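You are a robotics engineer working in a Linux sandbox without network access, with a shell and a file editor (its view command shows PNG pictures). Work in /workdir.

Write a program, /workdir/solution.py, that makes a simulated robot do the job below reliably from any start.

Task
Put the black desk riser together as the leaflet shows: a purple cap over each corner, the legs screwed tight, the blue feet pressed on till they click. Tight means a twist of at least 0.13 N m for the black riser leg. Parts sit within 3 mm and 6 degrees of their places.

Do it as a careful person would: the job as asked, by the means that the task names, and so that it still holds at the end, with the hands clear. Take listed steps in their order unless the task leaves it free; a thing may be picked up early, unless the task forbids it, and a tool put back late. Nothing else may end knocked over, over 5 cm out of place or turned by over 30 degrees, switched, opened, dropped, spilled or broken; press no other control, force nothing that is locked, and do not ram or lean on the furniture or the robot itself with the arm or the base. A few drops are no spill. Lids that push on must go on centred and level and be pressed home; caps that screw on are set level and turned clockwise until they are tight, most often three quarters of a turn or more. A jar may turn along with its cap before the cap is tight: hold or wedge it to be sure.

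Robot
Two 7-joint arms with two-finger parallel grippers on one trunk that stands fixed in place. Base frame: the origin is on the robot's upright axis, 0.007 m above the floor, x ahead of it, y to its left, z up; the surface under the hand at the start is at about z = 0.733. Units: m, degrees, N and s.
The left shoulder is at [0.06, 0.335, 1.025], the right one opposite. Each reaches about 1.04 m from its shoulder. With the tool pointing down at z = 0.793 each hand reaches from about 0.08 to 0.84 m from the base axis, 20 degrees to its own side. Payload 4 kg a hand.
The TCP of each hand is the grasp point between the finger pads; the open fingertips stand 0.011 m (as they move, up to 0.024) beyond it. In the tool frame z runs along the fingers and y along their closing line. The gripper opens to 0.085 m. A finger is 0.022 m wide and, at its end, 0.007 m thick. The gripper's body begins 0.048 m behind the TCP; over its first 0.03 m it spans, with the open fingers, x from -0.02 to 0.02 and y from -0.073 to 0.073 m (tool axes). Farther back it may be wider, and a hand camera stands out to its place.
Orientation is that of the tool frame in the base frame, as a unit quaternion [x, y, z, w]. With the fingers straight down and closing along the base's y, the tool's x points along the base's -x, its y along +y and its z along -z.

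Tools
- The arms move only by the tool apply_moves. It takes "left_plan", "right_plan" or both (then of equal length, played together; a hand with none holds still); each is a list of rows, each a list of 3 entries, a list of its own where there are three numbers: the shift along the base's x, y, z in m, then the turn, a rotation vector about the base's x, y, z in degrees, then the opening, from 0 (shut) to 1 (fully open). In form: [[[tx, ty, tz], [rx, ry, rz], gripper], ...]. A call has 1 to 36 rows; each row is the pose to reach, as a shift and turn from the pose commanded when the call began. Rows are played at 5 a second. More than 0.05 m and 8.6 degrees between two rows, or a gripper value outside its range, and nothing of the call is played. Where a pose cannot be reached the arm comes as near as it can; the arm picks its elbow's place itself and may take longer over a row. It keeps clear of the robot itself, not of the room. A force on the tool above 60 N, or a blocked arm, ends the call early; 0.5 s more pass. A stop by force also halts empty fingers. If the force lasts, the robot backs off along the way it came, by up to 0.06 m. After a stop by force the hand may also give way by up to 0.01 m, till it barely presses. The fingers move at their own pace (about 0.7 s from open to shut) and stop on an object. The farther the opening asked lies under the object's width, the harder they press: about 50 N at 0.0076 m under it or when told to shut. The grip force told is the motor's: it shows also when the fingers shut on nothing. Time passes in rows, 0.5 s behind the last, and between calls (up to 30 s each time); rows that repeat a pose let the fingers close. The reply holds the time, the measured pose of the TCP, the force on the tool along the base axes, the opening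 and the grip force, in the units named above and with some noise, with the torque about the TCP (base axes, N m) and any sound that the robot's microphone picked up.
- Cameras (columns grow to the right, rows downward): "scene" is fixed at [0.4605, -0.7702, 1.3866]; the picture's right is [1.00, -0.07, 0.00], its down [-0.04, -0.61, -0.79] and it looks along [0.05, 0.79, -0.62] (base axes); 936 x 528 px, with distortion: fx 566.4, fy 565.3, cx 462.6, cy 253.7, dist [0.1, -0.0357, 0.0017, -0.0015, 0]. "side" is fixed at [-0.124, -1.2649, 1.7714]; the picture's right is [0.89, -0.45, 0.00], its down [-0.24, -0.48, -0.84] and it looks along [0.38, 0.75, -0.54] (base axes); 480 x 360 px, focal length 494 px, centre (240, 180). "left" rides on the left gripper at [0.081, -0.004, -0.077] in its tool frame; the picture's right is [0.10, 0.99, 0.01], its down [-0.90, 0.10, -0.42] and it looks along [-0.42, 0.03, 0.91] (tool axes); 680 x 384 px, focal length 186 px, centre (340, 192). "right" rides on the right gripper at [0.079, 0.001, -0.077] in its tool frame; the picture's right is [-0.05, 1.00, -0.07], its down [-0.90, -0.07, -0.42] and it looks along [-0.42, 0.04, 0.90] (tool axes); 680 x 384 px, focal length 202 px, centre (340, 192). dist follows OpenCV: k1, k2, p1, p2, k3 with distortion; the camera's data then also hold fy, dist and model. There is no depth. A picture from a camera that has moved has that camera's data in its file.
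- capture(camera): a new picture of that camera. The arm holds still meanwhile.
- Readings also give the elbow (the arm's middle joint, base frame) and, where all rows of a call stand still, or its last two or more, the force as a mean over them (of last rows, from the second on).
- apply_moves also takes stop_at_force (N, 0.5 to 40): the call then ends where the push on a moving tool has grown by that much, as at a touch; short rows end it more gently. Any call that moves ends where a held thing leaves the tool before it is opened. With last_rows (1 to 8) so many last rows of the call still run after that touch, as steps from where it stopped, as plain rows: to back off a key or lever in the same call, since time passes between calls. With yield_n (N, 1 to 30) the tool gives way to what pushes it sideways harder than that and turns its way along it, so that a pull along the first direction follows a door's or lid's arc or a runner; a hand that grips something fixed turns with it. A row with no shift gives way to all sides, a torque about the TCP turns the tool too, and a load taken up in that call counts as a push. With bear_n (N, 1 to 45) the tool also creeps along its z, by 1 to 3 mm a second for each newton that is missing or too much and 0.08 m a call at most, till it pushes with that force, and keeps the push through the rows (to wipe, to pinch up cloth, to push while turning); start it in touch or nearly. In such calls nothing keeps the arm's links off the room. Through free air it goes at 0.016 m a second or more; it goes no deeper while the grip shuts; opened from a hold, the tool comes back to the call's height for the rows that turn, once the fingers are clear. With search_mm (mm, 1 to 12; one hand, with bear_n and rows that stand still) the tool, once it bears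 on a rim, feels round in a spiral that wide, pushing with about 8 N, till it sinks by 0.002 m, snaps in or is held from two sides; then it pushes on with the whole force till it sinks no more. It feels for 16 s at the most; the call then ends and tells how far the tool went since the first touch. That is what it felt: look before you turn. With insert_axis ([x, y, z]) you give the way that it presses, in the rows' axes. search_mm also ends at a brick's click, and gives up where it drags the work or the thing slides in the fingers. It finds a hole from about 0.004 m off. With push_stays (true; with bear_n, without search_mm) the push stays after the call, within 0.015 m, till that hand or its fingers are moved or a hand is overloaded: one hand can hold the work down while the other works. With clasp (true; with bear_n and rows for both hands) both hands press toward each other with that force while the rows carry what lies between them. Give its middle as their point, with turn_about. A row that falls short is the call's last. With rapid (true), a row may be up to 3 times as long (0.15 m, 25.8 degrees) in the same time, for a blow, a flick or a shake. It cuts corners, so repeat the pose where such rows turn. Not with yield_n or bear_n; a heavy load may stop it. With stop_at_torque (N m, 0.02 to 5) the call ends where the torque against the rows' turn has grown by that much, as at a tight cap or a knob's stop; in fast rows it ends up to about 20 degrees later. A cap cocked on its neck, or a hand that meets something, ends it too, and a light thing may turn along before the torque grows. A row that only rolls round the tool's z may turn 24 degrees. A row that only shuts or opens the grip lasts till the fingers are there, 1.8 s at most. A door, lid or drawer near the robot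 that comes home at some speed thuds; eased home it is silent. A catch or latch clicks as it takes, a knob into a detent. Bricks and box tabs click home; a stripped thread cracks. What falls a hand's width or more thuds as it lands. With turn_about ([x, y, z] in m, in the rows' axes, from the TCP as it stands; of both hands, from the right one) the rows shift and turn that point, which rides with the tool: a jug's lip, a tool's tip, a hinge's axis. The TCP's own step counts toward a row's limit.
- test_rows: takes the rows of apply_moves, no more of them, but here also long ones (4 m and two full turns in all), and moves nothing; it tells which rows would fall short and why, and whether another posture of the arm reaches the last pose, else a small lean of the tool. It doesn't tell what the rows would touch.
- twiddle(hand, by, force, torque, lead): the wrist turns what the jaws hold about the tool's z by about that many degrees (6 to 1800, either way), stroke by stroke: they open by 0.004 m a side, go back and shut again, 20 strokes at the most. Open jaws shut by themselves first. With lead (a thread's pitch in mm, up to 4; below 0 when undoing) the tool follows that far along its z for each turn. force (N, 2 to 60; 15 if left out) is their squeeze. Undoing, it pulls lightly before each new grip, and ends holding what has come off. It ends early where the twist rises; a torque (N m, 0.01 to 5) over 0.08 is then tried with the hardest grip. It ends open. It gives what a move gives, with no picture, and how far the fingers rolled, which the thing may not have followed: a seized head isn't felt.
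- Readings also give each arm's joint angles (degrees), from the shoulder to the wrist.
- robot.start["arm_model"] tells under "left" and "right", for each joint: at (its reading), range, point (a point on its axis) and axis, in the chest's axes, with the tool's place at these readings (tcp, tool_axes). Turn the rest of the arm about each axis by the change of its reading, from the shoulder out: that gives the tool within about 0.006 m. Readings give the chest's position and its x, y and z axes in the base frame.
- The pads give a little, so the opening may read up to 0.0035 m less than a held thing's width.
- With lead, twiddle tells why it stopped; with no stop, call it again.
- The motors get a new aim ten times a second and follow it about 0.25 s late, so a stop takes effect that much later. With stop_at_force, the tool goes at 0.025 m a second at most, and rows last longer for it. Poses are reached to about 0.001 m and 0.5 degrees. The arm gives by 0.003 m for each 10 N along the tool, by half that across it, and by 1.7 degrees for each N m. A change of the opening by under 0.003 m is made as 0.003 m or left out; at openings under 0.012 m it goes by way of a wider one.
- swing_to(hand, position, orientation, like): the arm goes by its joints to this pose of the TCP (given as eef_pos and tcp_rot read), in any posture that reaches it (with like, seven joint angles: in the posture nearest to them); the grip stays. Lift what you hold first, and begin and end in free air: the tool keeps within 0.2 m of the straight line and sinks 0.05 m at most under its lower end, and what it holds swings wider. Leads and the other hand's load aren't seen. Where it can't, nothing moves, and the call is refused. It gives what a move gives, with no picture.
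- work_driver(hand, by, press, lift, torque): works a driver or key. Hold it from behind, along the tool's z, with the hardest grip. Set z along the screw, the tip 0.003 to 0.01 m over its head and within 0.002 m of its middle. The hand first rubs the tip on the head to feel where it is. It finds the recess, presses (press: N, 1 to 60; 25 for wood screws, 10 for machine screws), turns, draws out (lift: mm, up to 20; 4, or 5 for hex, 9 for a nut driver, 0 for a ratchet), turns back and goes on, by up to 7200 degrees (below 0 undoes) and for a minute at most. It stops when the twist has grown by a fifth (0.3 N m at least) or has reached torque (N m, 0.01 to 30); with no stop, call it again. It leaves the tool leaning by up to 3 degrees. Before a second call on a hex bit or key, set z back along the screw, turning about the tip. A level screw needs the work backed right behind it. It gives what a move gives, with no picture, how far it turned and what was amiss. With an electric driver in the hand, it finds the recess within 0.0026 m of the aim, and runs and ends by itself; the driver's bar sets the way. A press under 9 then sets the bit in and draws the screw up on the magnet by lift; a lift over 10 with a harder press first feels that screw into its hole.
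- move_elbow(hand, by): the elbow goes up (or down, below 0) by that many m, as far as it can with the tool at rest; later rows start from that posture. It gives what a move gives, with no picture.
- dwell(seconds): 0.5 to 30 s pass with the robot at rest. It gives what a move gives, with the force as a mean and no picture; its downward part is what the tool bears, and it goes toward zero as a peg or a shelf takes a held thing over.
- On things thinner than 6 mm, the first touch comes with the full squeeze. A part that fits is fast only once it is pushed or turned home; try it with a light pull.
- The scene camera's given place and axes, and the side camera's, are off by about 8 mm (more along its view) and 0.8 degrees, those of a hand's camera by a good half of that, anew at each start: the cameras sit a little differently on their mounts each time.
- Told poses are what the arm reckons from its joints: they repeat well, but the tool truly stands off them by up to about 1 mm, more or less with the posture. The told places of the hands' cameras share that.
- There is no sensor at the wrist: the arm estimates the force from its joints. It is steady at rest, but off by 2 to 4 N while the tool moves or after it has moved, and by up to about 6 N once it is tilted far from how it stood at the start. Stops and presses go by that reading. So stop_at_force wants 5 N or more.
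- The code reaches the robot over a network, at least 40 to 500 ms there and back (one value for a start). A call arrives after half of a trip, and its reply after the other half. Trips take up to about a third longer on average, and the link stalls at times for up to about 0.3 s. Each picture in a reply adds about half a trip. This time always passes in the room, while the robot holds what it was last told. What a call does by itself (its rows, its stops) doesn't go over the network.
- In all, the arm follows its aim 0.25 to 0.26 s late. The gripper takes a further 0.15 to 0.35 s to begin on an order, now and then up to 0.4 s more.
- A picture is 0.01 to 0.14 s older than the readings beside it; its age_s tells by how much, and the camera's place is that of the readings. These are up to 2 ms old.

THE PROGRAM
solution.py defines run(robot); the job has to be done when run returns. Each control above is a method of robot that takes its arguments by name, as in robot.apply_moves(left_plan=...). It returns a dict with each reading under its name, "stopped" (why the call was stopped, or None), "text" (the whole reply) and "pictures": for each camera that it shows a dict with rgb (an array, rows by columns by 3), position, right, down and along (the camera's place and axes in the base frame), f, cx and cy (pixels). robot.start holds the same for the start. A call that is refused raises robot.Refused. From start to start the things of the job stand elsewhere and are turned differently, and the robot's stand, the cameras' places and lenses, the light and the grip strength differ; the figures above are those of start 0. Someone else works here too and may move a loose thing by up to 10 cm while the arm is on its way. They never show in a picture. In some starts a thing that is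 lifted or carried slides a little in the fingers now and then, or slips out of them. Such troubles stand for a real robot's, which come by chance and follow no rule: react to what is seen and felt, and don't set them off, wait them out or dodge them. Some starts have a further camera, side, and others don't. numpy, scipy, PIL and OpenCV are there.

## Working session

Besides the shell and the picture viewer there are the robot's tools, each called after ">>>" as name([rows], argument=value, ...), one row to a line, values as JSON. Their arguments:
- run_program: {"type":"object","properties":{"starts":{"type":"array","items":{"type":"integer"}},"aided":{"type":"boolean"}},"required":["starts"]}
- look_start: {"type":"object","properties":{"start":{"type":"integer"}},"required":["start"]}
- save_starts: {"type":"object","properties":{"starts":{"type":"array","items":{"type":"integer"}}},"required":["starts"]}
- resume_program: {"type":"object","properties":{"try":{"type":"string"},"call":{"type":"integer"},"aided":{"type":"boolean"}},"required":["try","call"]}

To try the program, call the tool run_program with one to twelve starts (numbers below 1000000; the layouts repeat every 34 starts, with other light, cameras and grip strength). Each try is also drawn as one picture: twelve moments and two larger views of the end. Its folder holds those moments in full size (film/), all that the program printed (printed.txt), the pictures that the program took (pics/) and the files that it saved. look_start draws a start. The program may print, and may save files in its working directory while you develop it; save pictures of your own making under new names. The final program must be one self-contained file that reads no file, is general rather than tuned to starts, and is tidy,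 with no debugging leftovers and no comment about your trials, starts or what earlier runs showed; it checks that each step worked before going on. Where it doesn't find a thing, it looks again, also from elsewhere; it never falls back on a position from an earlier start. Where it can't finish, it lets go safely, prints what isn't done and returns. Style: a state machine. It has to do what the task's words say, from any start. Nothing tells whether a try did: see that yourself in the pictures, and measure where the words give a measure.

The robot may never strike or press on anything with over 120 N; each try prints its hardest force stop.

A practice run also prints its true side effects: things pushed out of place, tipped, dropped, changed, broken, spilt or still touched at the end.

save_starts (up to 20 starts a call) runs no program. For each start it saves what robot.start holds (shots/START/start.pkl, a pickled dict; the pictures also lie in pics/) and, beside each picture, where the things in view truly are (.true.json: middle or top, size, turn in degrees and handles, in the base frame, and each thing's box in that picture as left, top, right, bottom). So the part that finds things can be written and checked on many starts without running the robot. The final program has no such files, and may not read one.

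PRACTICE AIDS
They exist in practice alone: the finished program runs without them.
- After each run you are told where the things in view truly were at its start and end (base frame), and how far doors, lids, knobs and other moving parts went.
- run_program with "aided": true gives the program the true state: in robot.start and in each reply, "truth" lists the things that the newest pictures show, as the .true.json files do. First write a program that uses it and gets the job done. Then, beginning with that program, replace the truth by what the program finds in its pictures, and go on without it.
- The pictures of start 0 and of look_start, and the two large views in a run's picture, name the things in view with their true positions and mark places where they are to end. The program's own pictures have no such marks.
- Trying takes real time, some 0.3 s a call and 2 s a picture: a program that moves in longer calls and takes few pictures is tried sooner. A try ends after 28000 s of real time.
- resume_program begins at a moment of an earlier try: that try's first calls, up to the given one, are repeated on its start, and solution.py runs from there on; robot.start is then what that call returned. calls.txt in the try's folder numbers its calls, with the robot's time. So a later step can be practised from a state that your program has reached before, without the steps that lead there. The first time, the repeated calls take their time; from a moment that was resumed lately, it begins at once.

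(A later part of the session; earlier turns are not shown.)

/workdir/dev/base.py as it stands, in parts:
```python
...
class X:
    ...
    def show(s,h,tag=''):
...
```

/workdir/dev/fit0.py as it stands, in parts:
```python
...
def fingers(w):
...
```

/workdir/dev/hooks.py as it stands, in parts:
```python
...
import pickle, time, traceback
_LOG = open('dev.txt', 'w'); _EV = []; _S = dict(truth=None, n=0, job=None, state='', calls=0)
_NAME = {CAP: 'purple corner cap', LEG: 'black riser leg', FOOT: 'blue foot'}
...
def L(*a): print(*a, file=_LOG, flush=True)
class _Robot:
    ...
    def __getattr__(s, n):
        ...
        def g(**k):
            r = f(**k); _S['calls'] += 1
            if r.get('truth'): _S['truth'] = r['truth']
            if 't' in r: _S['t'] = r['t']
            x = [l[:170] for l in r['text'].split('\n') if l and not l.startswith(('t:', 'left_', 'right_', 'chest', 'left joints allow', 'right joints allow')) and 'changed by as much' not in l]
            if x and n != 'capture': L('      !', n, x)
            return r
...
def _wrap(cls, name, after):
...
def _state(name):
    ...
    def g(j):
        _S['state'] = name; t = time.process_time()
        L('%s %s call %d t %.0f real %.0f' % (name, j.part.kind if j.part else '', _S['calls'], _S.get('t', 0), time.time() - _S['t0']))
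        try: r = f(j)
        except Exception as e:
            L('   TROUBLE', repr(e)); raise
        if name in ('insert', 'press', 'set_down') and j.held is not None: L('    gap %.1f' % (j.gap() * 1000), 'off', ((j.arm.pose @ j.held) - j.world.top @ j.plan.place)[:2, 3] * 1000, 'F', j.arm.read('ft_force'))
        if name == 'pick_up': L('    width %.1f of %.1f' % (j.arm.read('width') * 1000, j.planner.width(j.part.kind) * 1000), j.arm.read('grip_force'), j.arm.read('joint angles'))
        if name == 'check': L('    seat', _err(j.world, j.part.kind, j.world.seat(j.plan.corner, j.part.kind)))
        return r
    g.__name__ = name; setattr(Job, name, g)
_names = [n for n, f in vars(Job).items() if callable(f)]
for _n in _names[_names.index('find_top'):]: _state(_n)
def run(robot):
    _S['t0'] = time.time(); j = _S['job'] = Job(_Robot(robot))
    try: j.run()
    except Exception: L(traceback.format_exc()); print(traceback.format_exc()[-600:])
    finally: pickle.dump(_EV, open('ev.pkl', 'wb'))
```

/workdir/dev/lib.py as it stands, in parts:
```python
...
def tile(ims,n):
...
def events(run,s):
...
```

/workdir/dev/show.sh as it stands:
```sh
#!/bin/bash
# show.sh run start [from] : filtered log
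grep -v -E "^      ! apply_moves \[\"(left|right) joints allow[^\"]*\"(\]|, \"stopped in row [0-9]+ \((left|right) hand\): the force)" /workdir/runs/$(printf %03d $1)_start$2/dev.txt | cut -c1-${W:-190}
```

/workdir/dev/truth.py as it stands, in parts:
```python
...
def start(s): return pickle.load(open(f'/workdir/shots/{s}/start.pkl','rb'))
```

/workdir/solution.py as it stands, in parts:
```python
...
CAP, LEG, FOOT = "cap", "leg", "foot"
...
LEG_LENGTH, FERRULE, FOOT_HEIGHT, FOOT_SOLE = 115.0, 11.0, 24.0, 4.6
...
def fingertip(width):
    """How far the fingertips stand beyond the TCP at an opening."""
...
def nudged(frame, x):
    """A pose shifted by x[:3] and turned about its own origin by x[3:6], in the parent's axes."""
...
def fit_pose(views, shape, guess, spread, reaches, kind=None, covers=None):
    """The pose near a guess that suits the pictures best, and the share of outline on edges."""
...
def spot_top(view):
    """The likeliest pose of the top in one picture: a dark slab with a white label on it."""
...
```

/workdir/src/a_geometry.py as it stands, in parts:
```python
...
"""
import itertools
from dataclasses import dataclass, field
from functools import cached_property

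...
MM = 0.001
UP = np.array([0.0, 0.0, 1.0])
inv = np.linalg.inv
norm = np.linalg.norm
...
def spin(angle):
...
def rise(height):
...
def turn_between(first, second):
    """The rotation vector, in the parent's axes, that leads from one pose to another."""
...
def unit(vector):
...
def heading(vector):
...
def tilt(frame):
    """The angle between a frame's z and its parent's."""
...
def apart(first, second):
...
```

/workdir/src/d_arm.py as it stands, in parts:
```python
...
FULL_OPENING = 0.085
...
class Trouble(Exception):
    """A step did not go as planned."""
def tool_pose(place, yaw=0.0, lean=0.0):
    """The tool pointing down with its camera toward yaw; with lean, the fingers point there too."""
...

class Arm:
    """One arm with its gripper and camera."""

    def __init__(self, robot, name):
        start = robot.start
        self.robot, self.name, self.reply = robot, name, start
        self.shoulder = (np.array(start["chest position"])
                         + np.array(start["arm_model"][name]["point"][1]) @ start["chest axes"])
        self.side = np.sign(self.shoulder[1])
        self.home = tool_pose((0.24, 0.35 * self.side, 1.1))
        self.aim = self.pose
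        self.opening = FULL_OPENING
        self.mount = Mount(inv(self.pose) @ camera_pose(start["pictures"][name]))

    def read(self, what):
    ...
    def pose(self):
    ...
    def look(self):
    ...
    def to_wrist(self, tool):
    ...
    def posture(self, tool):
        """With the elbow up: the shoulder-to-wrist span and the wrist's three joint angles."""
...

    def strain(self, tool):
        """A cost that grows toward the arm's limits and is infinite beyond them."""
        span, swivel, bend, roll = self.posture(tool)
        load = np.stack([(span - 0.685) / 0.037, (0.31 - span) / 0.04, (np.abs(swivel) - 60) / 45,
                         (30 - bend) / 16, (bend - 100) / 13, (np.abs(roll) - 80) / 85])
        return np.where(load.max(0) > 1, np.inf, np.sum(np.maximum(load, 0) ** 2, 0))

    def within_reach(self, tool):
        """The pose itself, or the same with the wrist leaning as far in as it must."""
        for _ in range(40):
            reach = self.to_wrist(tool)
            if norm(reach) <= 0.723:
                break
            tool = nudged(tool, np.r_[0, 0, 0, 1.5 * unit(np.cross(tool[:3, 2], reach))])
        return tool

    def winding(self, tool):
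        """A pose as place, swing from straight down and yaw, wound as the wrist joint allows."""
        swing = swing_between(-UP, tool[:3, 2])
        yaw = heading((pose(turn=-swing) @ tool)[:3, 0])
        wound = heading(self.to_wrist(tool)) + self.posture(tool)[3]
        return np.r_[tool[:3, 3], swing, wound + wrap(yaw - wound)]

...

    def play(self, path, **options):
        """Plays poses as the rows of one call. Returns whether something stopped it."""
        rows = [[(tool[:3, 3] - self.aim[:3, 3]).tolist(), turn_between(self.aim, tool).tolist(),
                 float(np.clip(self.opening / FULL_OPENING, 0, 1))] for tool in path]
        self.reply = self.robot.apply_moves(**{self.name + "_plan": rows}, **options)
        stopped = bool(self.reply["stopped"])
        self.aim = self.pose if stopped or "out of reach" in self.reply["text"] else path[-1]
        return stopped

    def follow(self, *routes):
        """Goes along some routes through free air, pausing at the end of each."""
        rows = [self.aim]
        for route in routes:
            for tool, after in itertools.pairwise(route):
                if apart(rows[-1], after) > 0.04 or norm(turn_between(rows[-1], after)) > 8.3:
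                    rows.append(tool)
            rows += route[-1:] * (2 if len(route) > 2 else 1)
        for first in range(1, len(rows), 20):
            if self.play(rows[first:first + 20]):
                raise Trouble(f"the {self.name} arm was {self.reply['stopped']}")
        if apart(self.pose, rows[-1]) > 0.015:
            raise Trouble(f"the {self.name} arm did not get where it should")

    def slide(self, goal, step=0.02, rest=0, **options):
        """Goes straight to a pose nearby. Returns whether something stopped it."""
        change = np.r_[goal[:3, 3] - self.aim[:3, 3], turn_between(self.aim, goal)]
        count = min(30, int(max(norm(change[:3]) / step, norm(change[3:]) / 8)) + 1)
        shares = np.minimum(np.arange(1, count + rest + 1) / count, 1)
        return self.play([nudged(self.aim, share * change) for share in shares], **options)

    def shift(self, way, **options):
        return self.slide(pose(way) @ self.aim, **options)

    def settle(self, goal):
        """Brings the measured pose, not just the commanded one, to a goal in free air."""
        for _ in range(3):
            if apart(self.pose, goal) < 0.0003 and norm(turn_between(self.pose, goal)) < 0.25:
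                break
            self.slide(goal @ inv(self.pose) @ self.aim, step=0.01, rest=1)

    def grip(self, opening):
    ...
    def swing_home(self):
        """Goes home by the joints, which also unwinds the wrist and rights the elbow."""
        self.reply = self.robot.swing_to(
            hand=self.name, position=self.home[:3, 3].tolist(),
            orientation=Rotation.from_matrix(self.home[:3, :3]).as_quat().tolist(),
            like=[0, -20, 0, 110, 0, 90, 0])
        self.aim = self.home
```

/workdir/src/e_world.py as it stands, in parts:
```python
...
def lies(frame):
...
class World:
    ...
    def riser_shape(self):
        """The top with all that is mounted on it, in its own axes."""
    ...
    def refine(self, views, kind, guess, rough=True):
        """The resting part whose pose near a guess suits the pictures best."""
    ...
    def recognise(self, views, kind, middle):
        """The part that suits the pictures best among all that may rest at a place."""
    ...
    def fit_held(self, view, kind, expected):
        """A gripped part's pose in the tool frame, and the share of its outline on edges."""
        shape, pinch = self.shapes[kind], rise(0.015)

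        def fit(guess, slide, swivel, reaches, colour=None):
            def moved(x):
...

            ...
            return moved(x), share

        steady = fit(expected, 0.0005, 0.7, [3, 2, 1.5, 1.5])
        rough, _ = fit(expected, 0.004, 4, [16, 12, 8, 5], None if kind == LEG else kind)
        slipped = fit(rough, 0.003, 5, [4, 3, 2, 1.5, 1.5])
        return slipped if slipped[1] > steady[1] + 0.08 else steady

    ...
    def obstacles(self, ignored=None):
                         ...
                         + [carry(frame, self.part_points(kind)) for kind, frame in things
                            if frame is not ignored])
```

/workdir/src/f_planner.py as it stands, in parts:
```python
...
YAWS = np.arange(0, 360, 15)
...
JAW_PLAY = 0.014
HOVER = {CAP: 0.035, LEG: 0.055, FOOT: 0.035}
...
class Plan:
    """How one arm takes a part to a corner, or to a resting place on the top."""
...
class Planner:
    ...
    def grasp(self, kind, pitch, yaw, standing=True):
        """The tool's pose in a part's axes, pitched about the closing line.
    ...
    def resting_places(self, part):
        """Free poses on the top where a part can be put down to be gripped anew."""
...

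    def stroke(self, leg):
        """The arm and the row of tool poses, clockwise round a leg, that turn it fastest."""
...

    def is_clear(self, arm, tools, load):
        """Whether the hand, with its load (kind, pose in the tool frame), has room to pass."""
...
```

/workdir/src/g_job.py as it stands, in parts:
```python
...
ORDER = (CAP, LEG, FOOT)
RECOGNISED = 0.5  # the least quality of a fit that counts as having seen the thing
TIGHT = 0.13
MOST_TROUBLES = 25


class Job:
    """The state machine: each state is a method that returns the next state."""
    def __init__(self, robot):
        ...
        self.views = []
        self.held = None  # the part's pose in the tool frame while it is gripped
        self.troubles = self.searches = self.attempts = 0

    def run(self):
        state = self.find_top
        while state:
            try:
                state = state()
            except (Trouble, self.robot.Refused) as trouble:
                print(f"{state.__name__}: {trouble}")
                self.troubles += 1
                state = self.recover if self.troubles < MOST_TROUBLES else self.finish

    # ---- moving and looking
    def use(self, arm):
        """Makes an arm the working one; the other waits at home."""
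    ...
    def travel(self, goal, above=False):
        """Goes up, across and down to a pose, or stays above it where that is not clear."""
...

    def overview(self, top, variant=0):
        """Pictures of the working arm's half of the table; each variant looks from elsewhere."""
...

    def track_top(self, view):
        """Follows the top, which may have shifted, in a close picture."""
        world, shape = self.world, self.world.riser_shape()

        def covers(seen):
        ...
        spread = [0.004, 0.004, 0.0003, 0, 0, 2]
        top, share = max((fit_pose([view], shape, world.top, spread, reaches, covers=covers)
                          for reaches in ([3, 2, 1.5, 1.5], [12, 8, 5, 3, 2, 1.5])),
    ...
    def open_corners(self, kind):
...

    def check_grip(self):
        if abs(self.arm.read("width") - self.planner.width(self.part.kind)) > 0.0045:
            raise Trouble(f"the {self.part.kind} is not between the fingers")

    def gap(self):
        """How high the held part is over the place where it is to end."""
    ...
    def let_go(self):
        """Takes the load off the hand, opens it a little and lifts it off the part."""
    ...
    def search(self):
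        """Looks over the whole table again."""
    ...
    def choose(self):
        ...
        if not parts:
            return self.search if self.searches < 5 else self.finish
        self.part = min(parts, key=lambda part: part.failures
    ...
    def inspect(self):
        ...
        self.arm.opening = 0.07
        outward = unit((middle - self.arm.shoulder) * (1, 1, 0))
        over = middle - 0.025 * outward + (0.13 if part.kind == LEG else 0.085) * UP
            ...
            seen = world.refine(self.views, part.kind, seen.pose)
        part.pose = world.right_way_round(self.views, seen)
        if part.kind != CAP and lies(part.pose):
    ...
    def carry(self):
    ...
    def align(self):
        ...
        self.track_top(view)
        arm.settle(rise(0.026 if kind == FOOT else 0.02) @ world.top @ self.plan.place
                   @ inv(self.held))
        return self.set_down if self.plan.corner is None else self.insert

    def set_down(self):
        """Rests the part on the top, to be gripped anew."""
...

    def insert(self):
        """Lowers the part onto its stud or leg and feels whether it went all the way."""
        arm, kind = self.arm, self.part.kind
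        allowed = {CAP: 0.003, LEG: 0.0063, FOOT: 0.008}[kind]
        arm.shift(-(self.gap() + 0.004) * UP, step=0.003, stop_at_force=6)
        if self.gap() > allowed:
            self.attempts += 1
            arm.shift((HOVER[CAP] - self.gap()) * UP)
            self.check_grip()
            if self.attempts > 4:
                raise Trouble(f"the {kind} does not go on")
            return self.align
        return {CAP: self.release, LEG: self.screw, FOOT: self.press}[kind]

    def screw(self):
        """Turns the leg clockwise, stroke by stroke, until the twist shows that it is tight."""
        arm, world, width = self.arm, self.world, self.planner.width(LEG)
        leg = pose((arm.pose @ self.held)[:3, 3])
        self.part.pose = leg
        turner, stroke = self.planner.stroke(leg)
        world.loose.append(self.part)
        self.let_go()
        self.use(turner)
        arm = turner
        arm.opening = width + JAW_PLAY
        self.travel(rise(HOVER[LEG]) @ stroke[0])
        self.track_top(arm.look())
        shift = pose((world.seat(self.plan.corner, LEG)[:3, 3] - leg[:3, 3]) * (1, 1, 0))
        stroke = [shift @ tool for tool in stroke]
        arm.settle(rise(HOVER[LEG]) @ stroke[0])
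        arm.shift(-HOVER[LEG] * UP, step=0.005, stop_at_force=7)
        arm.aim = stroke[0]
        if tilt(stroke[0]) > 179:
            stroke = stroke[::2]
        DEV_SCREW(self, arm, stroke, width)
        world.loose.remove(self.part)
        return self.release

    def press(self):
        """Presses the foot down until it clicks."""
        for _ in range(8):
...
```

```bash
cd /workdir
python3 - <<'E'
import re
p='/workdir/src/d_arm.py'; s=open(p).read()
s=s.replace('tool_pose((0.24, 0.35 * self.side, 1.1))','tool_pose((0.27, 0.35 * self.side, 1.1))')
s=s.replace('''        self.opening = FULL_OPENING
        self.mount''','''        self.opening = FULL_OPENING
        self.clicked = False
        self.mount''')
a=s.index('    def strain'); b=s.index('    def winding')
s=s[:a]+'''    def strain(self, tool):
        """A cost that grows toward the arm's limits and is infinite beyond them."""
        span, swivel, bend, roll = self.posture(tool)
        load = np.stack([(span - 0.685) / 0.037, (0.31 - span) / 0.04, (np.abs(swivel) - 60) / 45,
                         (30 - bend) / 16, (bend - 100) / 13, (np.abs(roll) - 80) / 85])
        return np.where(load.max(0) > 1, np.inf, np.sum(np.maximum(load, 0) ** 2, 0))

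    def within_reach(self, tool):
        """The pose itself, or the same with the wrist leaning in or out as far as it must."""
        if np.isfinite(self.strain(tool)):
            return tool
        leans = np.arange(-60, 61, 1.5)
        turns = np.outer(leans, unit(np.cross(UP, tool[:3, 3] - self.shoulder)))
        tools = np.tile(tool, (len(leans), 1, 1))
        tools[:, :3, :3] = Rotation.from_rotvec(turns, degrees=True).as_matrix() @ tool[:3, :3]
        return tools[np.argmin(np.abs(leans) + 100 * np.isinf(self.strain(tools)))]

'''+s[b:]
a=s.index('    def play'); b=s.index('    def shift')
s=s[:a]+'''    def play(self, path, **options):
        """Plays poses as the rows of one call. Returns whether something stopped it."""
        rows = [[(tool[:3, 3] - self.aim[:3, 3]).tolist(), turn_between(self.aim, tool).tolist(),
                 float(np.clip(self.opening / FULL_OPENING, 0, 1))] for tool in path]
        self.reply = self.robot.apply_moves(**{self.name + "_plan": rows}, **options)
        stopped = bool(self.reply["stopped"])
        self.aim = self.pose if stopped or "out of reach" in self.reply["text"] else path[-1]
        self.clicked |= bool(re.search("heard:.*(snap|click)", self.reply["text"]))
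        return stopped

    def right_elbow(self):
        """Raises the elbow if it has swung to the side, as it does when the hand turns."""
        across = self.side * unit(np.cross(UP, self.to_wrist(self.pose)))
        if not -0.13 < (self.read("elbow") - self.shoulder) @ across < 0.07:
            self.reply = self.robot.move_elbow(hand=self.name, by=0.3)
            self.aim = self.pose

    def follow(self, *routes):
        """Goes along some routes through free air, pausing at the end of each."""
        rows = [self.aim]
        for route in routes:
            for tool, after in itertools.pairwise(route):
                if apart(rows[-1], after) > 0.04 or norm(turn_between(rows[-1], after)) > 8:
                    rows += steps_between(rows[-1], tool, 0.04)
            rows += steps_between(rows[-1], route[-1], 0.04) + route[-1:] * (len(route) > 2)
        batch = []
        for left, tool in zip(range(len(rows) - 2, -1, -1), rows[1:]):
            batch.append(tool)
            if left == 0 or len(batch) == 20 or norm(turn_between(self.aim, tool)) > 55:
                if self.play(batch):
                    raise Trouble(f"the {self.name} arm was {self.reply['stopped']}")
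                self.right_elbow()
                batch = []
        if apart(self.pose, rows[-1]) > 0.015:
            raise Trouble(f"the {self.name} arm did not get where it should")

    def slide(self, goal, step=0.02, rest=0, **options):
        """Goes straight to a pose nearby. Returns whether something stopped it."""
        return self.play(steps_between(self.aim, goal, step) + [goal] * rest, **options)

'''+s[b:]
s=s.replace('''class Arm:''','''def steps_between(start, goal, step):
    """Evenly spaced poses on the straight way to a goal, each within one row of the last."""
    change = np.r_[goal[:3, 3] - start[:3, 3], turn_between(start, goal)]
    count = min(30, int(max(norm(change[:3]) / step, norm(change[3:]) / 8)) + 1)
    return [nudged(start, change * (index + 1) / count) for index in range(count)]


class Arm:''')
s=s.replace("like=[0, -20, 0, 110, 0, 90, 0]","like=[0, -15, 0, 105, 0, 90, 0]")
open(p,'w').write(s)
p='/workdir/src/a_geometry.py'; s=open(p).read()
s=s.replace('import itertools\n','import itertools\nimport re\n'); open(p,'w').write(s)

p='/workdir/src/e_world.py'; s=open(p).read()
s=s.replace('''        rough, _ = fit(expected, 0.004, 4, [16, 12, 8, 5], None if kind == LEG else kind)
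        slipped = fit(rough, 0.003, 5, [4, 3, 2, 1.5, 1.5])''','''        rough, _ = fit(expected, 0.004, 4, [16, 12, 8, 5, 3], kind)
        slipped = fit(rough, 0.002, 3, [2, 2, 1.5, 1.5])''')
open(p,'w').write(s)

p='/workdir/src/f_planner.py'; s=open(p).read()
a=s.index('    def stroke'); b=s.index('    def is_clear')
s=s[:a]+'''    def rest(self, part, arm, held):
        """The plan that stands a part which is already in the hand on the top."""
        frames = np.array([frame @ spin(yaw) for frame in self.resting_places(part)
                           for yaw in YAWS if tilt(frame) < 45])
        costs = self.costs(arm, part.kind, frames @ inv(held))
        if np.isinf(costs.min(initial=np.inf)):
            return Plan(0, arm, inv(held), inv(self.world.top) @ part.pose, None)
        return Plan(0, arm, inv(held), inv(self.world.top) @ frames[costs.argmin()], None)

    def stroke(self, corner):
        """The plan for turning a corner's leg fastest, and the tool's poses clockwise round it."""
        leg, options = self.world.seat(corner, LEG), []
        for arm, pitch in itertools.product(self.arms, range(0, 60, 10)):
            outward = heading(leg[:3, 3] - arm.shoulder) - heading(leg[:3, 0])
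            grasps = np.array([rise(0.004) @ self.grasp(LEG, pitch, outward + yaw)
                               for yaw in range(112, -113, -8)])
            good = ((self.costs(arm, LEG, leg @ grasps, ignored=leg) < 8)
                    & (arm.posture(leg @ grasps)[0] < 0.712))
            for usable, run in itertools.groupby(zip(good, grasps), key=lambda pair: pair[0]):
                run = np.array([grasp for _, grasp in run])
                if usable and len(run) > 3:
                    cost = pitch / 3 + arm.strain(leg @ run[0]) - len(run)
                    plan = Plan(cost, arm, run[len(run) // 2], inv(self.world.top) @ leg, corner)
                    options.append((plan, run if pitch else run[::2]))
        if not options:
            raise Trouble("no hand can turn the leg")
        return min(options, key=lambda option: option[0].cost)

'''+s[b:]
open(p,'w').write(s)
p='/workdir/src/e_world.py'; s=open(p).read()
s=s.replace("if frame is not ignored])","if ignored is None or apart(frame, ignored) > MM])")
open(p,'w').write(s)

p='/workdir/src/g_job.py'; s=open(p).read()
s=s.replace('''TIGHT = 0.13
MOST_TROUBLES = 25
''','''MOST_GAP = {CAP: 0.003, LEG: 0.0075, FOOT: 0.008}  # over the seat, for a part that has gone on
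PROBES = MM * np.array([(0, 0), (0, 0), (2.2, 0), (-2.2, 0), (0, 1.8), (0, -1.8), (4.4, 0),
                        (-4.4, 0)])
TIGHT = 0.13
STROKE_DEPTH, STROKE_SLOPE = 0.02, 0.38
MOST_TURNS, MOST_TROUBLES, MOST_SEARCHES = 9, 25, 5
''')
s=s.replace('''        self.troubles = self.searches''','''        self.stroke = None  # the tool's poses round the leg that is being turned
        self.placed = self.fastened = False
        self.troubles = self.searches''')
s=s.replace('''                state = self.recover if self.troubles < MOST_TROUBLES else self.finish
''','''                if state == self.finish:
                    state = self.report
                elif state == self.give_up:
                    state = self.finish
                else:
                    state = self.recover if self.troubles < MOST_TROUBLES else self.give_up
''')
s=s.replace('''    def overview(self''','''    def look_at(self, place, distance, aside=0.0):
        """A picture with the fingers pointing beside a place, leaning as suits the arm."""
        leans = np.arange(-40, 56, 5)
        tools = np.array([tool_pose(place, heading(place - self.arm.shoulder), lean)
                          @ pose((0, aside, -distance)) for lean in leans])
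        costs = np.minimum(self.arm.strain(tools), 9) + ((leans - 15) / 30) ** 2
        self.travel(tools[costs.argmin()], above=True)
        return self.arm.look()

    def overview(self''')
s=s.replace('''    def check_grip(self):
        if abs(self.arm.read("width") - self.planner.width(self.part.kind)) > 0.0045:
''','''    def grips_part(self):
        return abs(self.arm.read("width") - self.planner.width(self.part.kind)) < 0.0045

    def check_grip(self):
        if not self.grips_part():
''')
s=s.replace('''        self.held = None
        arm.shift(HOVER[kind] * UP)
''','''        self.held = None
        arm.shift(HOVER[kind] * UP)

    def push_until_click(self):
        """Pushes down ever harder until there is a click, the fingers slide or it is too hard."""
        arm = self.arm
        height = arm.pose[2, 3]
        for _ in range(10):
            if arm.clicked or arm.read("ft_force")[2] > 42 or arm.pose[2, 3] < height - 0.009:
                break
            arm.shift(-0.004 * UP, step=0.003, rest=1)
        self.fastened = arm.clicked
''')
s=s.replace("self.searches < 5","self.searches < MOST_SEARCHES")
a=s.index('        outward = unit((middle - self.arm.shoulder)'); b=s.index('        part.pose = world.right_way_round')
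s=s[:a]+'''        distance = 0.135 if part.kind == LEG else 0.088
        self.views = [self.look_at(middle, distance, aside) for aside in (-0.06, 0.06)]
        seen = world.recognise(self.views, part.kind, middle)
        if seen.quality < RECOGNISED:
            return self.lose_part
        if part.kind != CAP and lies(seen.pose):
            self.views += [self.look_at(middle + end * seen.pose[:3, 2], distance)
                           for end in (-0.1, 0.1)]
            seen = world.refine(self.views, part.kind, seen.pose)
'''+s[b:]
s=s.replace('''        arm.settle(rise(0.026 if kind == FOOT else 0.02) @ world.top @ self.plan.place
                   @ inv(self.held))
''','''        probe = arm.pose[:2, :2] @ PROBES[self.attempts]
        arm.settle(pose((*probe, 0.026 if kind == FOOT else 0.02)) @ world.top @ self.plan.place
                   @ inv(self.held))
''')
a=s.index('    def insert(self)')
s=s[:a]+'''    def insert(self):
        """Lowers the part onto its stud or leg and feels whether it went all the way."""
        arm, kind = self.arm, self.part.kind
        arm.clicked = False
        arm.shift(-(self.gap() + 0.004) * UP, step=0.003, stop_at_force=6)
        if self.gap() < MOST_GAP[kind]:
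            return self.release
        arm.shift((HOVER[CAP] - self.gap()) * UP)
        self.check_grip()
        self.attempts += 1
        if self.attempts == len(PROBES):
            self.plan = self.planner.rest(self.part, arm, self.held)
            raise Trouble(f"the {kind} does not go on")
        return self.align

    def release(self):
        """Leaves the part at its corner; a foot is first pushed home in the grip."""
        kind, corner = self.part.kind, self.plan.corner
        self.fastened = kind == CAP
        if kind == FOOT:
            self.push_until_click()
        self.world.mounted[corner].append(kind)
        self.placed = True
        self.let_go()
        return self.verify

    # ---- states: making a part fast

    def verify(self):
        """Looks whether the part sits in its place."""
        world, kind, corner = self.world, self.part.kind, self.plan.corner
        if kind == LEG and not self.fastened:
            self.plan, self.stroke = self.planner.stroke(corner)
        self.use(self.plan.arm)
        self.arm.opening = self.planner.width(kind) + JAW_PLAY
        hover = rise(HOVER[kind]) @ world.top @ self.plan.place @ self.plan.pick
        if not np.allclose(self.arm.pose, hover, atol=0.02):
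            self.travel(hover)
        view = self.arm.look()
        self.track_top(view)
        seat = world.seat(corner, kind)
        seen = world.refine([view], kind, seat, rough=False)
        if seen.quality < 0.25 or apart(seen.pose, seat) > MOST_GAP[kind]:
            world.mounted[corner].remove(kind)
            self.placed = False
            raise Trouble(f"the {kind} does not sit at its corner")
        if not self.fastened:
            return self.screw if kind == LEG else self.press
        self.placed = False
        self.searches = 0
        return self.choose

    def screw(self):
        """Turns the leg clockwise, stroke by stroke, until it is tight.

        The fingers slide down the leg as they turn it, and their drag keeps the top from turning
        along. While the leg follows, all that drag points down. Once it is seated the fingers
        slip round it, and the part of the drag that no longer points down is the twist.
        """
        arm, width = self.arm, self.planner.width(LEG)
        leg = self.world.top @ self.plan.place
        stroke = leg @ self.stroke
        drop = STROKE_SLOPE * width / 2 * np.radians(norm(turn_between(*stroke[:2])))
        helix = [rise(drop * (len(stroke) - 1 - index) - STROKE_DEPTH) @ tool
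                 for index, tool in enumerate(stroke)]
        arm.settle(rise(HOVER[LEG]) @ leg @ self.plan.pick)
        if arm.shift(-HOVER[LEG] * UP, step=0.005, stop_at_force=8):
            raise Trouble("the fingers do not get round the leg")
        squeeze, drag, twists = 0.002, 0.0, [0.0]
        for _ in range(int(MOST_TURNS * np.pi * width * STROKE_SLOPE / drop / (len(stroke) - 1))):
            here = np.argmin([norm(turn_between(arm.aim, tool)) for tool in stroke])
            arm.play(stroke[here::-1])
            arm.grip(width - squeeze)
            self.check_grip()
            idle = arm.read("ft_force")[2]
            stopped = arm.play(helix[:1] + helix)
            push = max(arm.read("ft_force")[2] - idle, 0)
            DEV_STROKE(self, locals())
            arm.shift((arm.pose[2, 3] - arm.aim[2, 3]) * UP)
            arm.grip(width + 0.009)
            DEV_STROKE2(self, locals())
            if stopped:
                continue
            drag = max(drag, push)
            twists.append(width / 2 * np.sqrt(drag ** 2 - push ** 2) * (push < 0.65 * drag))
            if min(twists[-2:]) > 0 and max(twists[-2:]) > TIGHT:
                self.fastened = True
                break
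            if drag * width / 2 < 1.7 * TIGHT:
                squeeze = min(squeeze * 1.6, 0.012)
        self.let_go()
        if not self.fastened:
            raise Trouble("the leg does not get tight")
        return self.verify

    def press(self):
        """Presses the foot home with the tips of the shut fingers."""
        arm, foot = self.arm, self.world.top @ self.plan.place
        arm.grip(0)
        edge = 0.011 * np.clip(-10 * arm.pose[2, 0], -1, 1)
        tip = (arm.pose @ pose((edge, 0, fingertip(0))))[:3, 3]
        sole = (foot @ rise(FOOT_HEIGHT * self.world.size))[:3, 3]
        arm.settle(pose(sole + 0.012 * UP - tip) @ arm.pose)
        arm.shift(-0.018 * UP, step=0.003, stop_at_force=6)
        self.push_until_click()
        arm.slide(rise(HOVER[FOOT]) @ foot @ self.plan.pick)
        arm.grip(self.planner.width(FOOT) + JAW_PLAY)
        if not self.fastened:
            raise Trouble("the foot does not click")
        return self.verify

    # ---- states: trouble and the end

    def recover(self):
        """Frees the hand, finds the top again and goes on with what is left."""
        arm, world = self.arm, self.world
        arm.aim = arm.pose
        if self.held is not None and not self.grips_part():
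            print(f"The {self.part.kind} slipped out of the fingers.")
            self.held = None
        if self.held is None and arm.opening < arm.read("width"):
            arm.grip(arm.read("width") + JAW_PLAY)
        arm.shift(HOVER[LEG] * UP)
        arm.right_elbow()
        if self.planner is None:
            return self.find_top
        view = self.look_at(world.top[:3, 3], 0.26, 0.1)
        try:
            self.track_top(view)
        except Trouble:
            self.track_top(view, spot_top(view))
        self.attempts = 0
        if self.placed:
            return self.verify
        if self.held is not None:
            return self.carry
        if self.part in world.loose:
            self.part.failures += 1
            return self.choose
        return self.search

    def give_up(self):
        """Puts down what the hand holds."""
        self.arm.aim = self.arm.pose
        if self.held is not None and self.grips_part():
            self.plan = self.planner.rest(self.part, self.arm, self.held)
            self.carry()
            self.set_down()
        return self.finish

    def finish(self):
        """Takes the hand well clear of the work."""
        arm = self.arm
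        arm.aim, self.held = arm.pose, None
        arm.grip(arm.read("width") + JAW_PLAY)
        arm.shift(HOVER[LEG] * UP)
        self.travel(arm.home)
        return self.report

    def report(self):
        undone = [f"{len(self.open_corners(kind))} corner(s) without a {kind}"
                  for kind in ORDER if self.open_corners(kind)] if self.world else ["everything"]
        if self.placed:
            undone.append(f"a {self.part.kind} that is not known to be fast")
        print("Not done: " + "; ".join(undone) if undone else "The riser is assembled.")


def run(robot):
    Job(robot).run()
'''
s=s.replace('''    def track_top(self, view):
        """Follows the top, which may have shifted, in a close picture."""
        world, shape = self.world, self.world.riser_shape()
''','''    def track_top(self, view, guess=None):
        """Follows the top, which may have shifted from where it was or to near a guess."""
        world, shape = self.world, self.world.riser_shape()
        guess = world.top if guess is None else rise(world.top[2, 3] - guess[2, 3]) @ guess
''').replace("fit_pose([view], shape, world.top, spread","fit_pose([view], shape, guess, spread")
open(p,'w').write(s)

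open('/workdir/dev/extra.py','w').write('''
def DEV_STROKE(j, l):
    a = j.arm; _S['st'] = '    stroke %s lean %.0f n %d sq %.1f grip %.0f push %.1f idle %.1f lag %.1f off %s T %.2f' % (a.name, 180 - tilt(a.pose), len(l['stroke']), l['squeeze'] * 1000, a.read('grip_force'), l['push'], l['idle'], (a.pose[2, 3] - a.aim[2, 3]) * 1000, (a.pose - a.aim)[:2, 3] * 1000, a.read('torque')[2]) + ' F%s' % a.read('ft_force')[:2]
def DEV_STROKE2(j, l):
    x = ''
    if _S['truth'] and STROKE_PICS:
        j.arm.look(); T = _S['truth']
        x = [(o['foot_top_z'][0], o['yaw'], o['tilt']) for o in T if o['name'] == _NAME[LEG] and norm(np.array(o['centre'][:2]) - l['leg'][:2, 3]) < .03], [(o['centre'][:2], o['yaw']) for o in T if 'top' in o['name']]
    L(_S['st'], x)
STROKE_PICS = True
''')
p='/workdir/dev/hooks.py'; s=open(p).read()
s=s.replace("_LOG = open('dev.txt', 'w');","_LOG = open('dev.txt', 'w'); _TR = [];")
s=s.replace("            if 't' in r: _S['t'] = r['t']\n","""            if 't' in r: _S['t'] = r['t']
            if 'left_elbow' in r: _TR.append(dict(call=_S['calls'], name=n, state=_S['state'], args=k, **{a: b for a, b in r.items() if a not in ('pictures', 'truth', 'text')}))
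""")
s=s.replace("if x and n != 'capture'","if n == 'move_elbow': L('      elbow')\n            elif x and n != 'capture'")
s=s.replace("finally: pickle.dump(_EV, open('ev.pkl', 'wb'))","finally: pickle.dump(_EV, open('ev.pkl', 'wb')); pickle.dump(_TR, open('trace.pkl', 'wb'))")
s=s.replace("if name == 'check'","if name == 'verify'").replace("name in ('insert', 'press', 'set_down')","name in ('insert', 'set_down')")
s=s.replace("_names = [n","""_wrap(Job, 'push_until_click', lambda j, r: L('    pushed', j.arm.clicked, 'F', j.arm.read('ft_force'), 'lag %.1f' % ((j.arm.pose - j.arm.aim)[2, 3] * 1000), j.held is not None and 'gap %.1f' % (j.gap() * 1000)))
MOST_TROUBLES = 8
_names = [n""")
open(p,'w').write(s)
E
dev/build.sh; python3 -m pyflakes solution.py 2>&1 | head
```

```text
1561 solution.py
python3.13: No module named pyflakes
```

>>> run_program(starts=[0,3,12,16], aided=true)

```text
start 0: the program ran to its end; ended at 1120 s after 633 calls; force stops 0; side effects: none; picture: runs/016_start0/film.png
truly, at the start (base frame, m): black riser top middle [0.522, -0.028, 0.745], turned -90.0 degrees; purple corner cap middle [0.578, 0.415, 0.748], turned 101.0 degrees; purple corner cap middle [0.744, 0.261, 0.748], turned 105.0 degrees; purple corner cap middle [0.486, 0.424, 0.748], turned -65.0 degrees; purple corner cap middle [0.516, 0.253, 0.757], turned 82.0 degrees; black riser leg middle [0.583, -0.295, 0.804], turned -61.0 degrees; blue foot middle [0.591, 0.325, 0.755], turned -149.0 degrees; black riser leg middle [0.573, -0.416, 0.804], turned 123.0 degrees; blue foot middle [0.384, 0.012, 0.746], turned 126.0 degrees; black riser leg middle [0.502, -0.297, 0.804], turned 28.0 degrees; blue foot middle [0.651, -0.295, 0.755],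 turned -114.0 degrees; black riser leg middle [0.49, -0.367, 0.804], turned -6.0 degrees; blue foot middle [0.645, -0.369, 0.755], turned 55.0 degrees; corner cap board middle [0.54, 0.273, 0.748], turned -93.0 degrees; leg board middle [0.51, -0.336, 0.743], turned -97.0 degrees
truly, at the end (base frame, m): black riser top middle [0.523, -0.028, 0.745], turned -90.0 degrees; purple corner cap middle [0.605, -0.165, 0.749], turned -90.0 degrees; purple corner cap middle [0.442, 0.109, 0.749], turned 90.0 degrees; purple corner cap middle [0.44, -0.165, 0.749], turned 180.0 degrees; purple corner cap middle [0.606, 0.108, 0.749], turned -1.0 degrees; black riser leg middle [0.445, -0.159, 0.811], turned 129.0 degrees; blue foot middle [0.446, 0.104, 0.865], turned 120.0 degrees; black riser leg middle [0.601, 0.103, 0.811], turned -78.0 degrees; blue foot middle [0.601, 0.103, 0.865], turned 126.0 degrees; black riser leg middle [0.6, -0.16, 0.811], turned 128.0 degrees; blue foot middle [0.6, -0.16, 0.865], turned -23.0 degrees; black riser leg middle [0.446, 0.104, 0.811], turned 168.0 degrees; blue foot middle [0.445, -0.159, 0.865], turned 55.0 degrees; leg board middle [0.51, -0.336, 0.743], turned -97.0 degrees
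A cap is not where it was.
The riser is assembled.

start 3: the program ran to its end; ended at 1526 s after 800 calls; force stops 0; side effects: none; picture: runs/016_start3/film.png
truly, at the start (base frame, m): black riser top middle [0.52, -0.062, 0.759], turned -102.0 degrees; purple corner cap middle [0.408, 0.36, 0.766], turned 28.0 degrees; purple corner cap middle [0.721, 0.351, 0.766], turned 56.0 degrees; purple corner cap middle [0.398, 0.238, 0.766], turned 178.0 degrees; purple corner cap middle [0.618, 0.233, 0.77], turned -54.0 degrees; black riser leg middle [0.505, -0.298, 0.814], turned -91.0 degrees; blue foot middle [0.791, 0.208, 0.759], turned 146.0 degrees; black riser leg middle [0.524, -0.381, 0.814], turned 95.0 degrees; blue foot middle [0.391, 0.106, 0.759], turned -8.0 degrees; black riser leg middle [0.424, -0.323, 0.814], turned -125.0 degrees; blue foot middle [0.551, -0.359, 0.768], turned -41.0 degrees; black riser leg middle [0.446, -0.386, 0.814], turned 0.0 degrees; blue foot middle [0.555, -0.459, 0.768], turned 109.0 degrees; leg board middle [0.455, -0.356, 0.757], turned -90.0 degrees; corner cap board middle [0.547, 0.294, 0.762], turned -98.0 degrees; riser leaflet middle [0.772, -0.125, 0.88], turned -99.0 degrees
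truly, at the end (base frame, m): black riser top middle [0.501, -0.064, 0.759], turned -108.0 degrees; purple corner cap middle [0.614, 0.034, 0.762], turned -18.0 degrees; purple corner cap middle [0.537, -0.209, 0.762], turned -107.0 degrees; purple corner cap middle [0.466, 0.081, 0.762], turned 72.0 degrees; purple corner cap middle [0.389, -0.163, 0.762], turned 163.0 degrees; black riser leg middle [0.395, -0.159, 0.82], turned 160.0 degrees; blue foot middle [0.395, -0.159, 0.871], turned 134.0 degrees; black riser leg middle [0.607, 0.031, 0.82], turned -144.0 degrees; blue foot middle [0.607, 0.031, 0.871], turned -55.0 degrees; black riser leg middle [0.533, -0.203, 0.82], turned -110.0 degrees; blue foot middle [0.533, -0.203, 0.871], turned 32.0 degrees; black riser leg middle [0.469, 0.075, 0.82], turned 134.0 degrees; blue foot middle [0.584, -0.314, 0.768], turned 124.0 degrees; leg board middle [0.455, -0.356, 0.757], turned -90.0 degrees; corner cap board middle [0.547, 0.294, 0.762], turned -98.0 degrees
insert: the leg does not go on
carry: the right arm was stopped in row 10 (right hand): the held thing left the tool; the commanded pose is now the measured one
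The foot slipped out of the fingers.
approach: there is no clear way for the hand
approach: there is no clear way for the hand
approach: there is no clear way for the hand
approach: there is no clear way for the hand
approach: there is no clear way for the hand
approach: there is no clear way for the hand
Not done: 1 corner(s) without a foot

start 12: the program ran to its end; ended at 1140 s after 580 calls; force stops 0; side effects: none; picture: runs/016_start12/film.png
truly, at the start (base frame, m): black riser top middle [0.699, 0.154, 0.741], turned -78.0 degrees; purple corner cap middle [0.469, 0.505, 0.747], turned -73.0 degrees; purple corner cap middle [0.449, 0.378, 0.753], turned -13.0 degrees; purple corner cap middle [0.567, 0.483, 0.754], turned 92.0 degrees; purple corner cap middle [0.659, 0.345, 0.753], turned -165.0 degrees; black riser leg middle [0.805, -0.137, 0.794], turned 155.0 degrees; blue foot middle [0.734, 0.529, 0.742], turned 35.0 degrees; black riser leg middle [0.849, -0.225, 0.794], turned 2.0 degrees; blue foot middle [0.779, 0.421, 0.742], turned 57.0 degrees; black riser leg middle [0.747, -0.117, 0.794], turned 61.0 degrees; blue foot middle [0.583, -0.293, 0.742], turned 143.0 degrees; black riser leg middle [0.757, -0.207, 0.794], turned -107.0 degrees; blue foot middle [0.698, -0.277, 0.75], turned 179.0 degrees; corner cap board middle [0.572, 0.402, 0.745], turned -79.0 degrees
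truly, at the end (base frame, m): black riser top middle [0.908, 0.024, 0.741], turned 173.0 degrees; purple corner cap middle [0.794, 0.112, 0.744], turned 83.0 degrees; purple corner cap middle [1.04, 0.084, 0.745], turned -5.0 degrees; purple corner cap middle [1.023, -0.064, 0.745], turned -95.0 degrees; purple corner cap middle [0.778, -0.036, 0.744], turned 173.0 degrees; black riser leg middle [0.783, -0.032, 0.8], turned -169.0 degrees; blue foot middle [0.734, 0.529, 0.742], turned 35.0 degrees; black riser leg middle [0.846, -0.243, 0.794], turned -1.0 degrees; blue foot middle [0.779, 0.421, 0.742], turned 57.0 degrees; black riser leg middle [0.799, 0.107, 0.8], turned 155.0 degrees; blue foot middle [0.583, -0.293, 0.742], turned 143.0 degrees; black riser leg middle [0.756, -0.219, 0.794], turned -112.0 degrees; blue foot middle [0.692, -0.282, 0.75], turned 174.0 degrees
verify: the top is not where it was
screw: the leg is not between the fingers
verify: no hand can turn the leg
verify: no hand can turn the leg
verify: no hand can turn the leg
verify: no hand can turn the leg
verify: no hand can turn the leg
verify: no hand can turn the leg
Not done: 2 corner(s) without a leg; 4 corner(s) without a foot; a leg that is not known to be fast

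start 16: the program ran to its end; ended at 1042 s after 599 calls; force stops 0; side effects: none; picture: runs/016_start16/film.png
truly, at the start (base frame, m): black riser top middle [0.54, 0.129, 0.758], turned -73.0 degrees; purple corner cap middle [0.455, 0.565, 0.761], turned -21.0 degrees; purple corner cap middle [0.334, 0.143, 0.761], turned 127.0 degrees; purple corner cap middle [0.263, 0.452, 0.755], turned 88.0 degrees; purple corner cap middle [0.613, 0.403, 0.761], turned -68.0 degrees; black riser leg middle [0.579, -0.105, 0.814], turned -103.0 degrees; blue foot middle [0.368, 0.554, 0.759], turned 69.0 degrees; black riser leg middle [0.589, -0.19, 0.814], turned 176.0 degrees; blue foot middle [0.287, 0.369, 0.759], turned 94.0 degrees; black riser leg middle [0.513, -0.113, 0.814], turned -94.0 degrees; blue foot middle [0.493, -0.238, 0.768], turned 44.0 degrees; black riser leg middle [0.531, -0.189, 0.814], turned 133.0 degrees; blue foot middle [0.37, -0.06, 0.759], turned -39.0 degrees; corner cap board middle [0.441, 0.416, 0.762], turned -83.0 degrees; leg board middle [0.532, -0.161, 0.756], turned -80.0 degrees; riser leaflet middle [0.793, 0.142, 0.879], turned -85.0 degrees
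truly, at the end (base frame, m): black riser top middle [0.539, 0.13, 0.758], turned -73.0 degrees; purple corner cap middle [0.651, 0.03, 0.762], turned -74.0 degrees; purple corner cap middle [0.428, 0.23, 0.762], turned 106.0 degrees; purple corner cap middle [0.576, 0.275, 0.762], turned 16.0 degrees; purple corner cap middle [0.503, -0.016, 0.762], turned -163.0 degrees; black riser leg middle [0.573, 0.269, 0.82], turned 8.0 degrees; blue foot middle [0.368, 0.554, 0.759], turned 69.0 degrees; black riser leg middle [0.434, 0.226, 0.82], turned -56.0 degrees; blue foot middle [0.287, 0.369, 0.759], turned 94.0 degrees; black riser leg middle [0.645, 0.033, 0.82], turned -69.0 degrees; blue foot middle [0.491, 0.116, 0.771], turned 91.0 degrees; black riser leg middle [0.506, -0.009, 0.82], turned -84.0 degrees; blue foot middle [0.506, -0.009, 0.871], turned -22.0 degrees; corner cap board middle [0.441, 0.416, 0.762], turned -83.0 degrees
approach: there is no clear way for the hand
A cap is not where it was.
carry: there is no clear way for the hand
approach: there is no clear way for the hand
carry: there is no clear way for the hand
carry: there is no clear way for the hand
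carry: there is no clear way for the hand
carry: there is no clear way for the hand
carry: there is no clear way for the hand
Not done: 3 corner(s) without a foot
```

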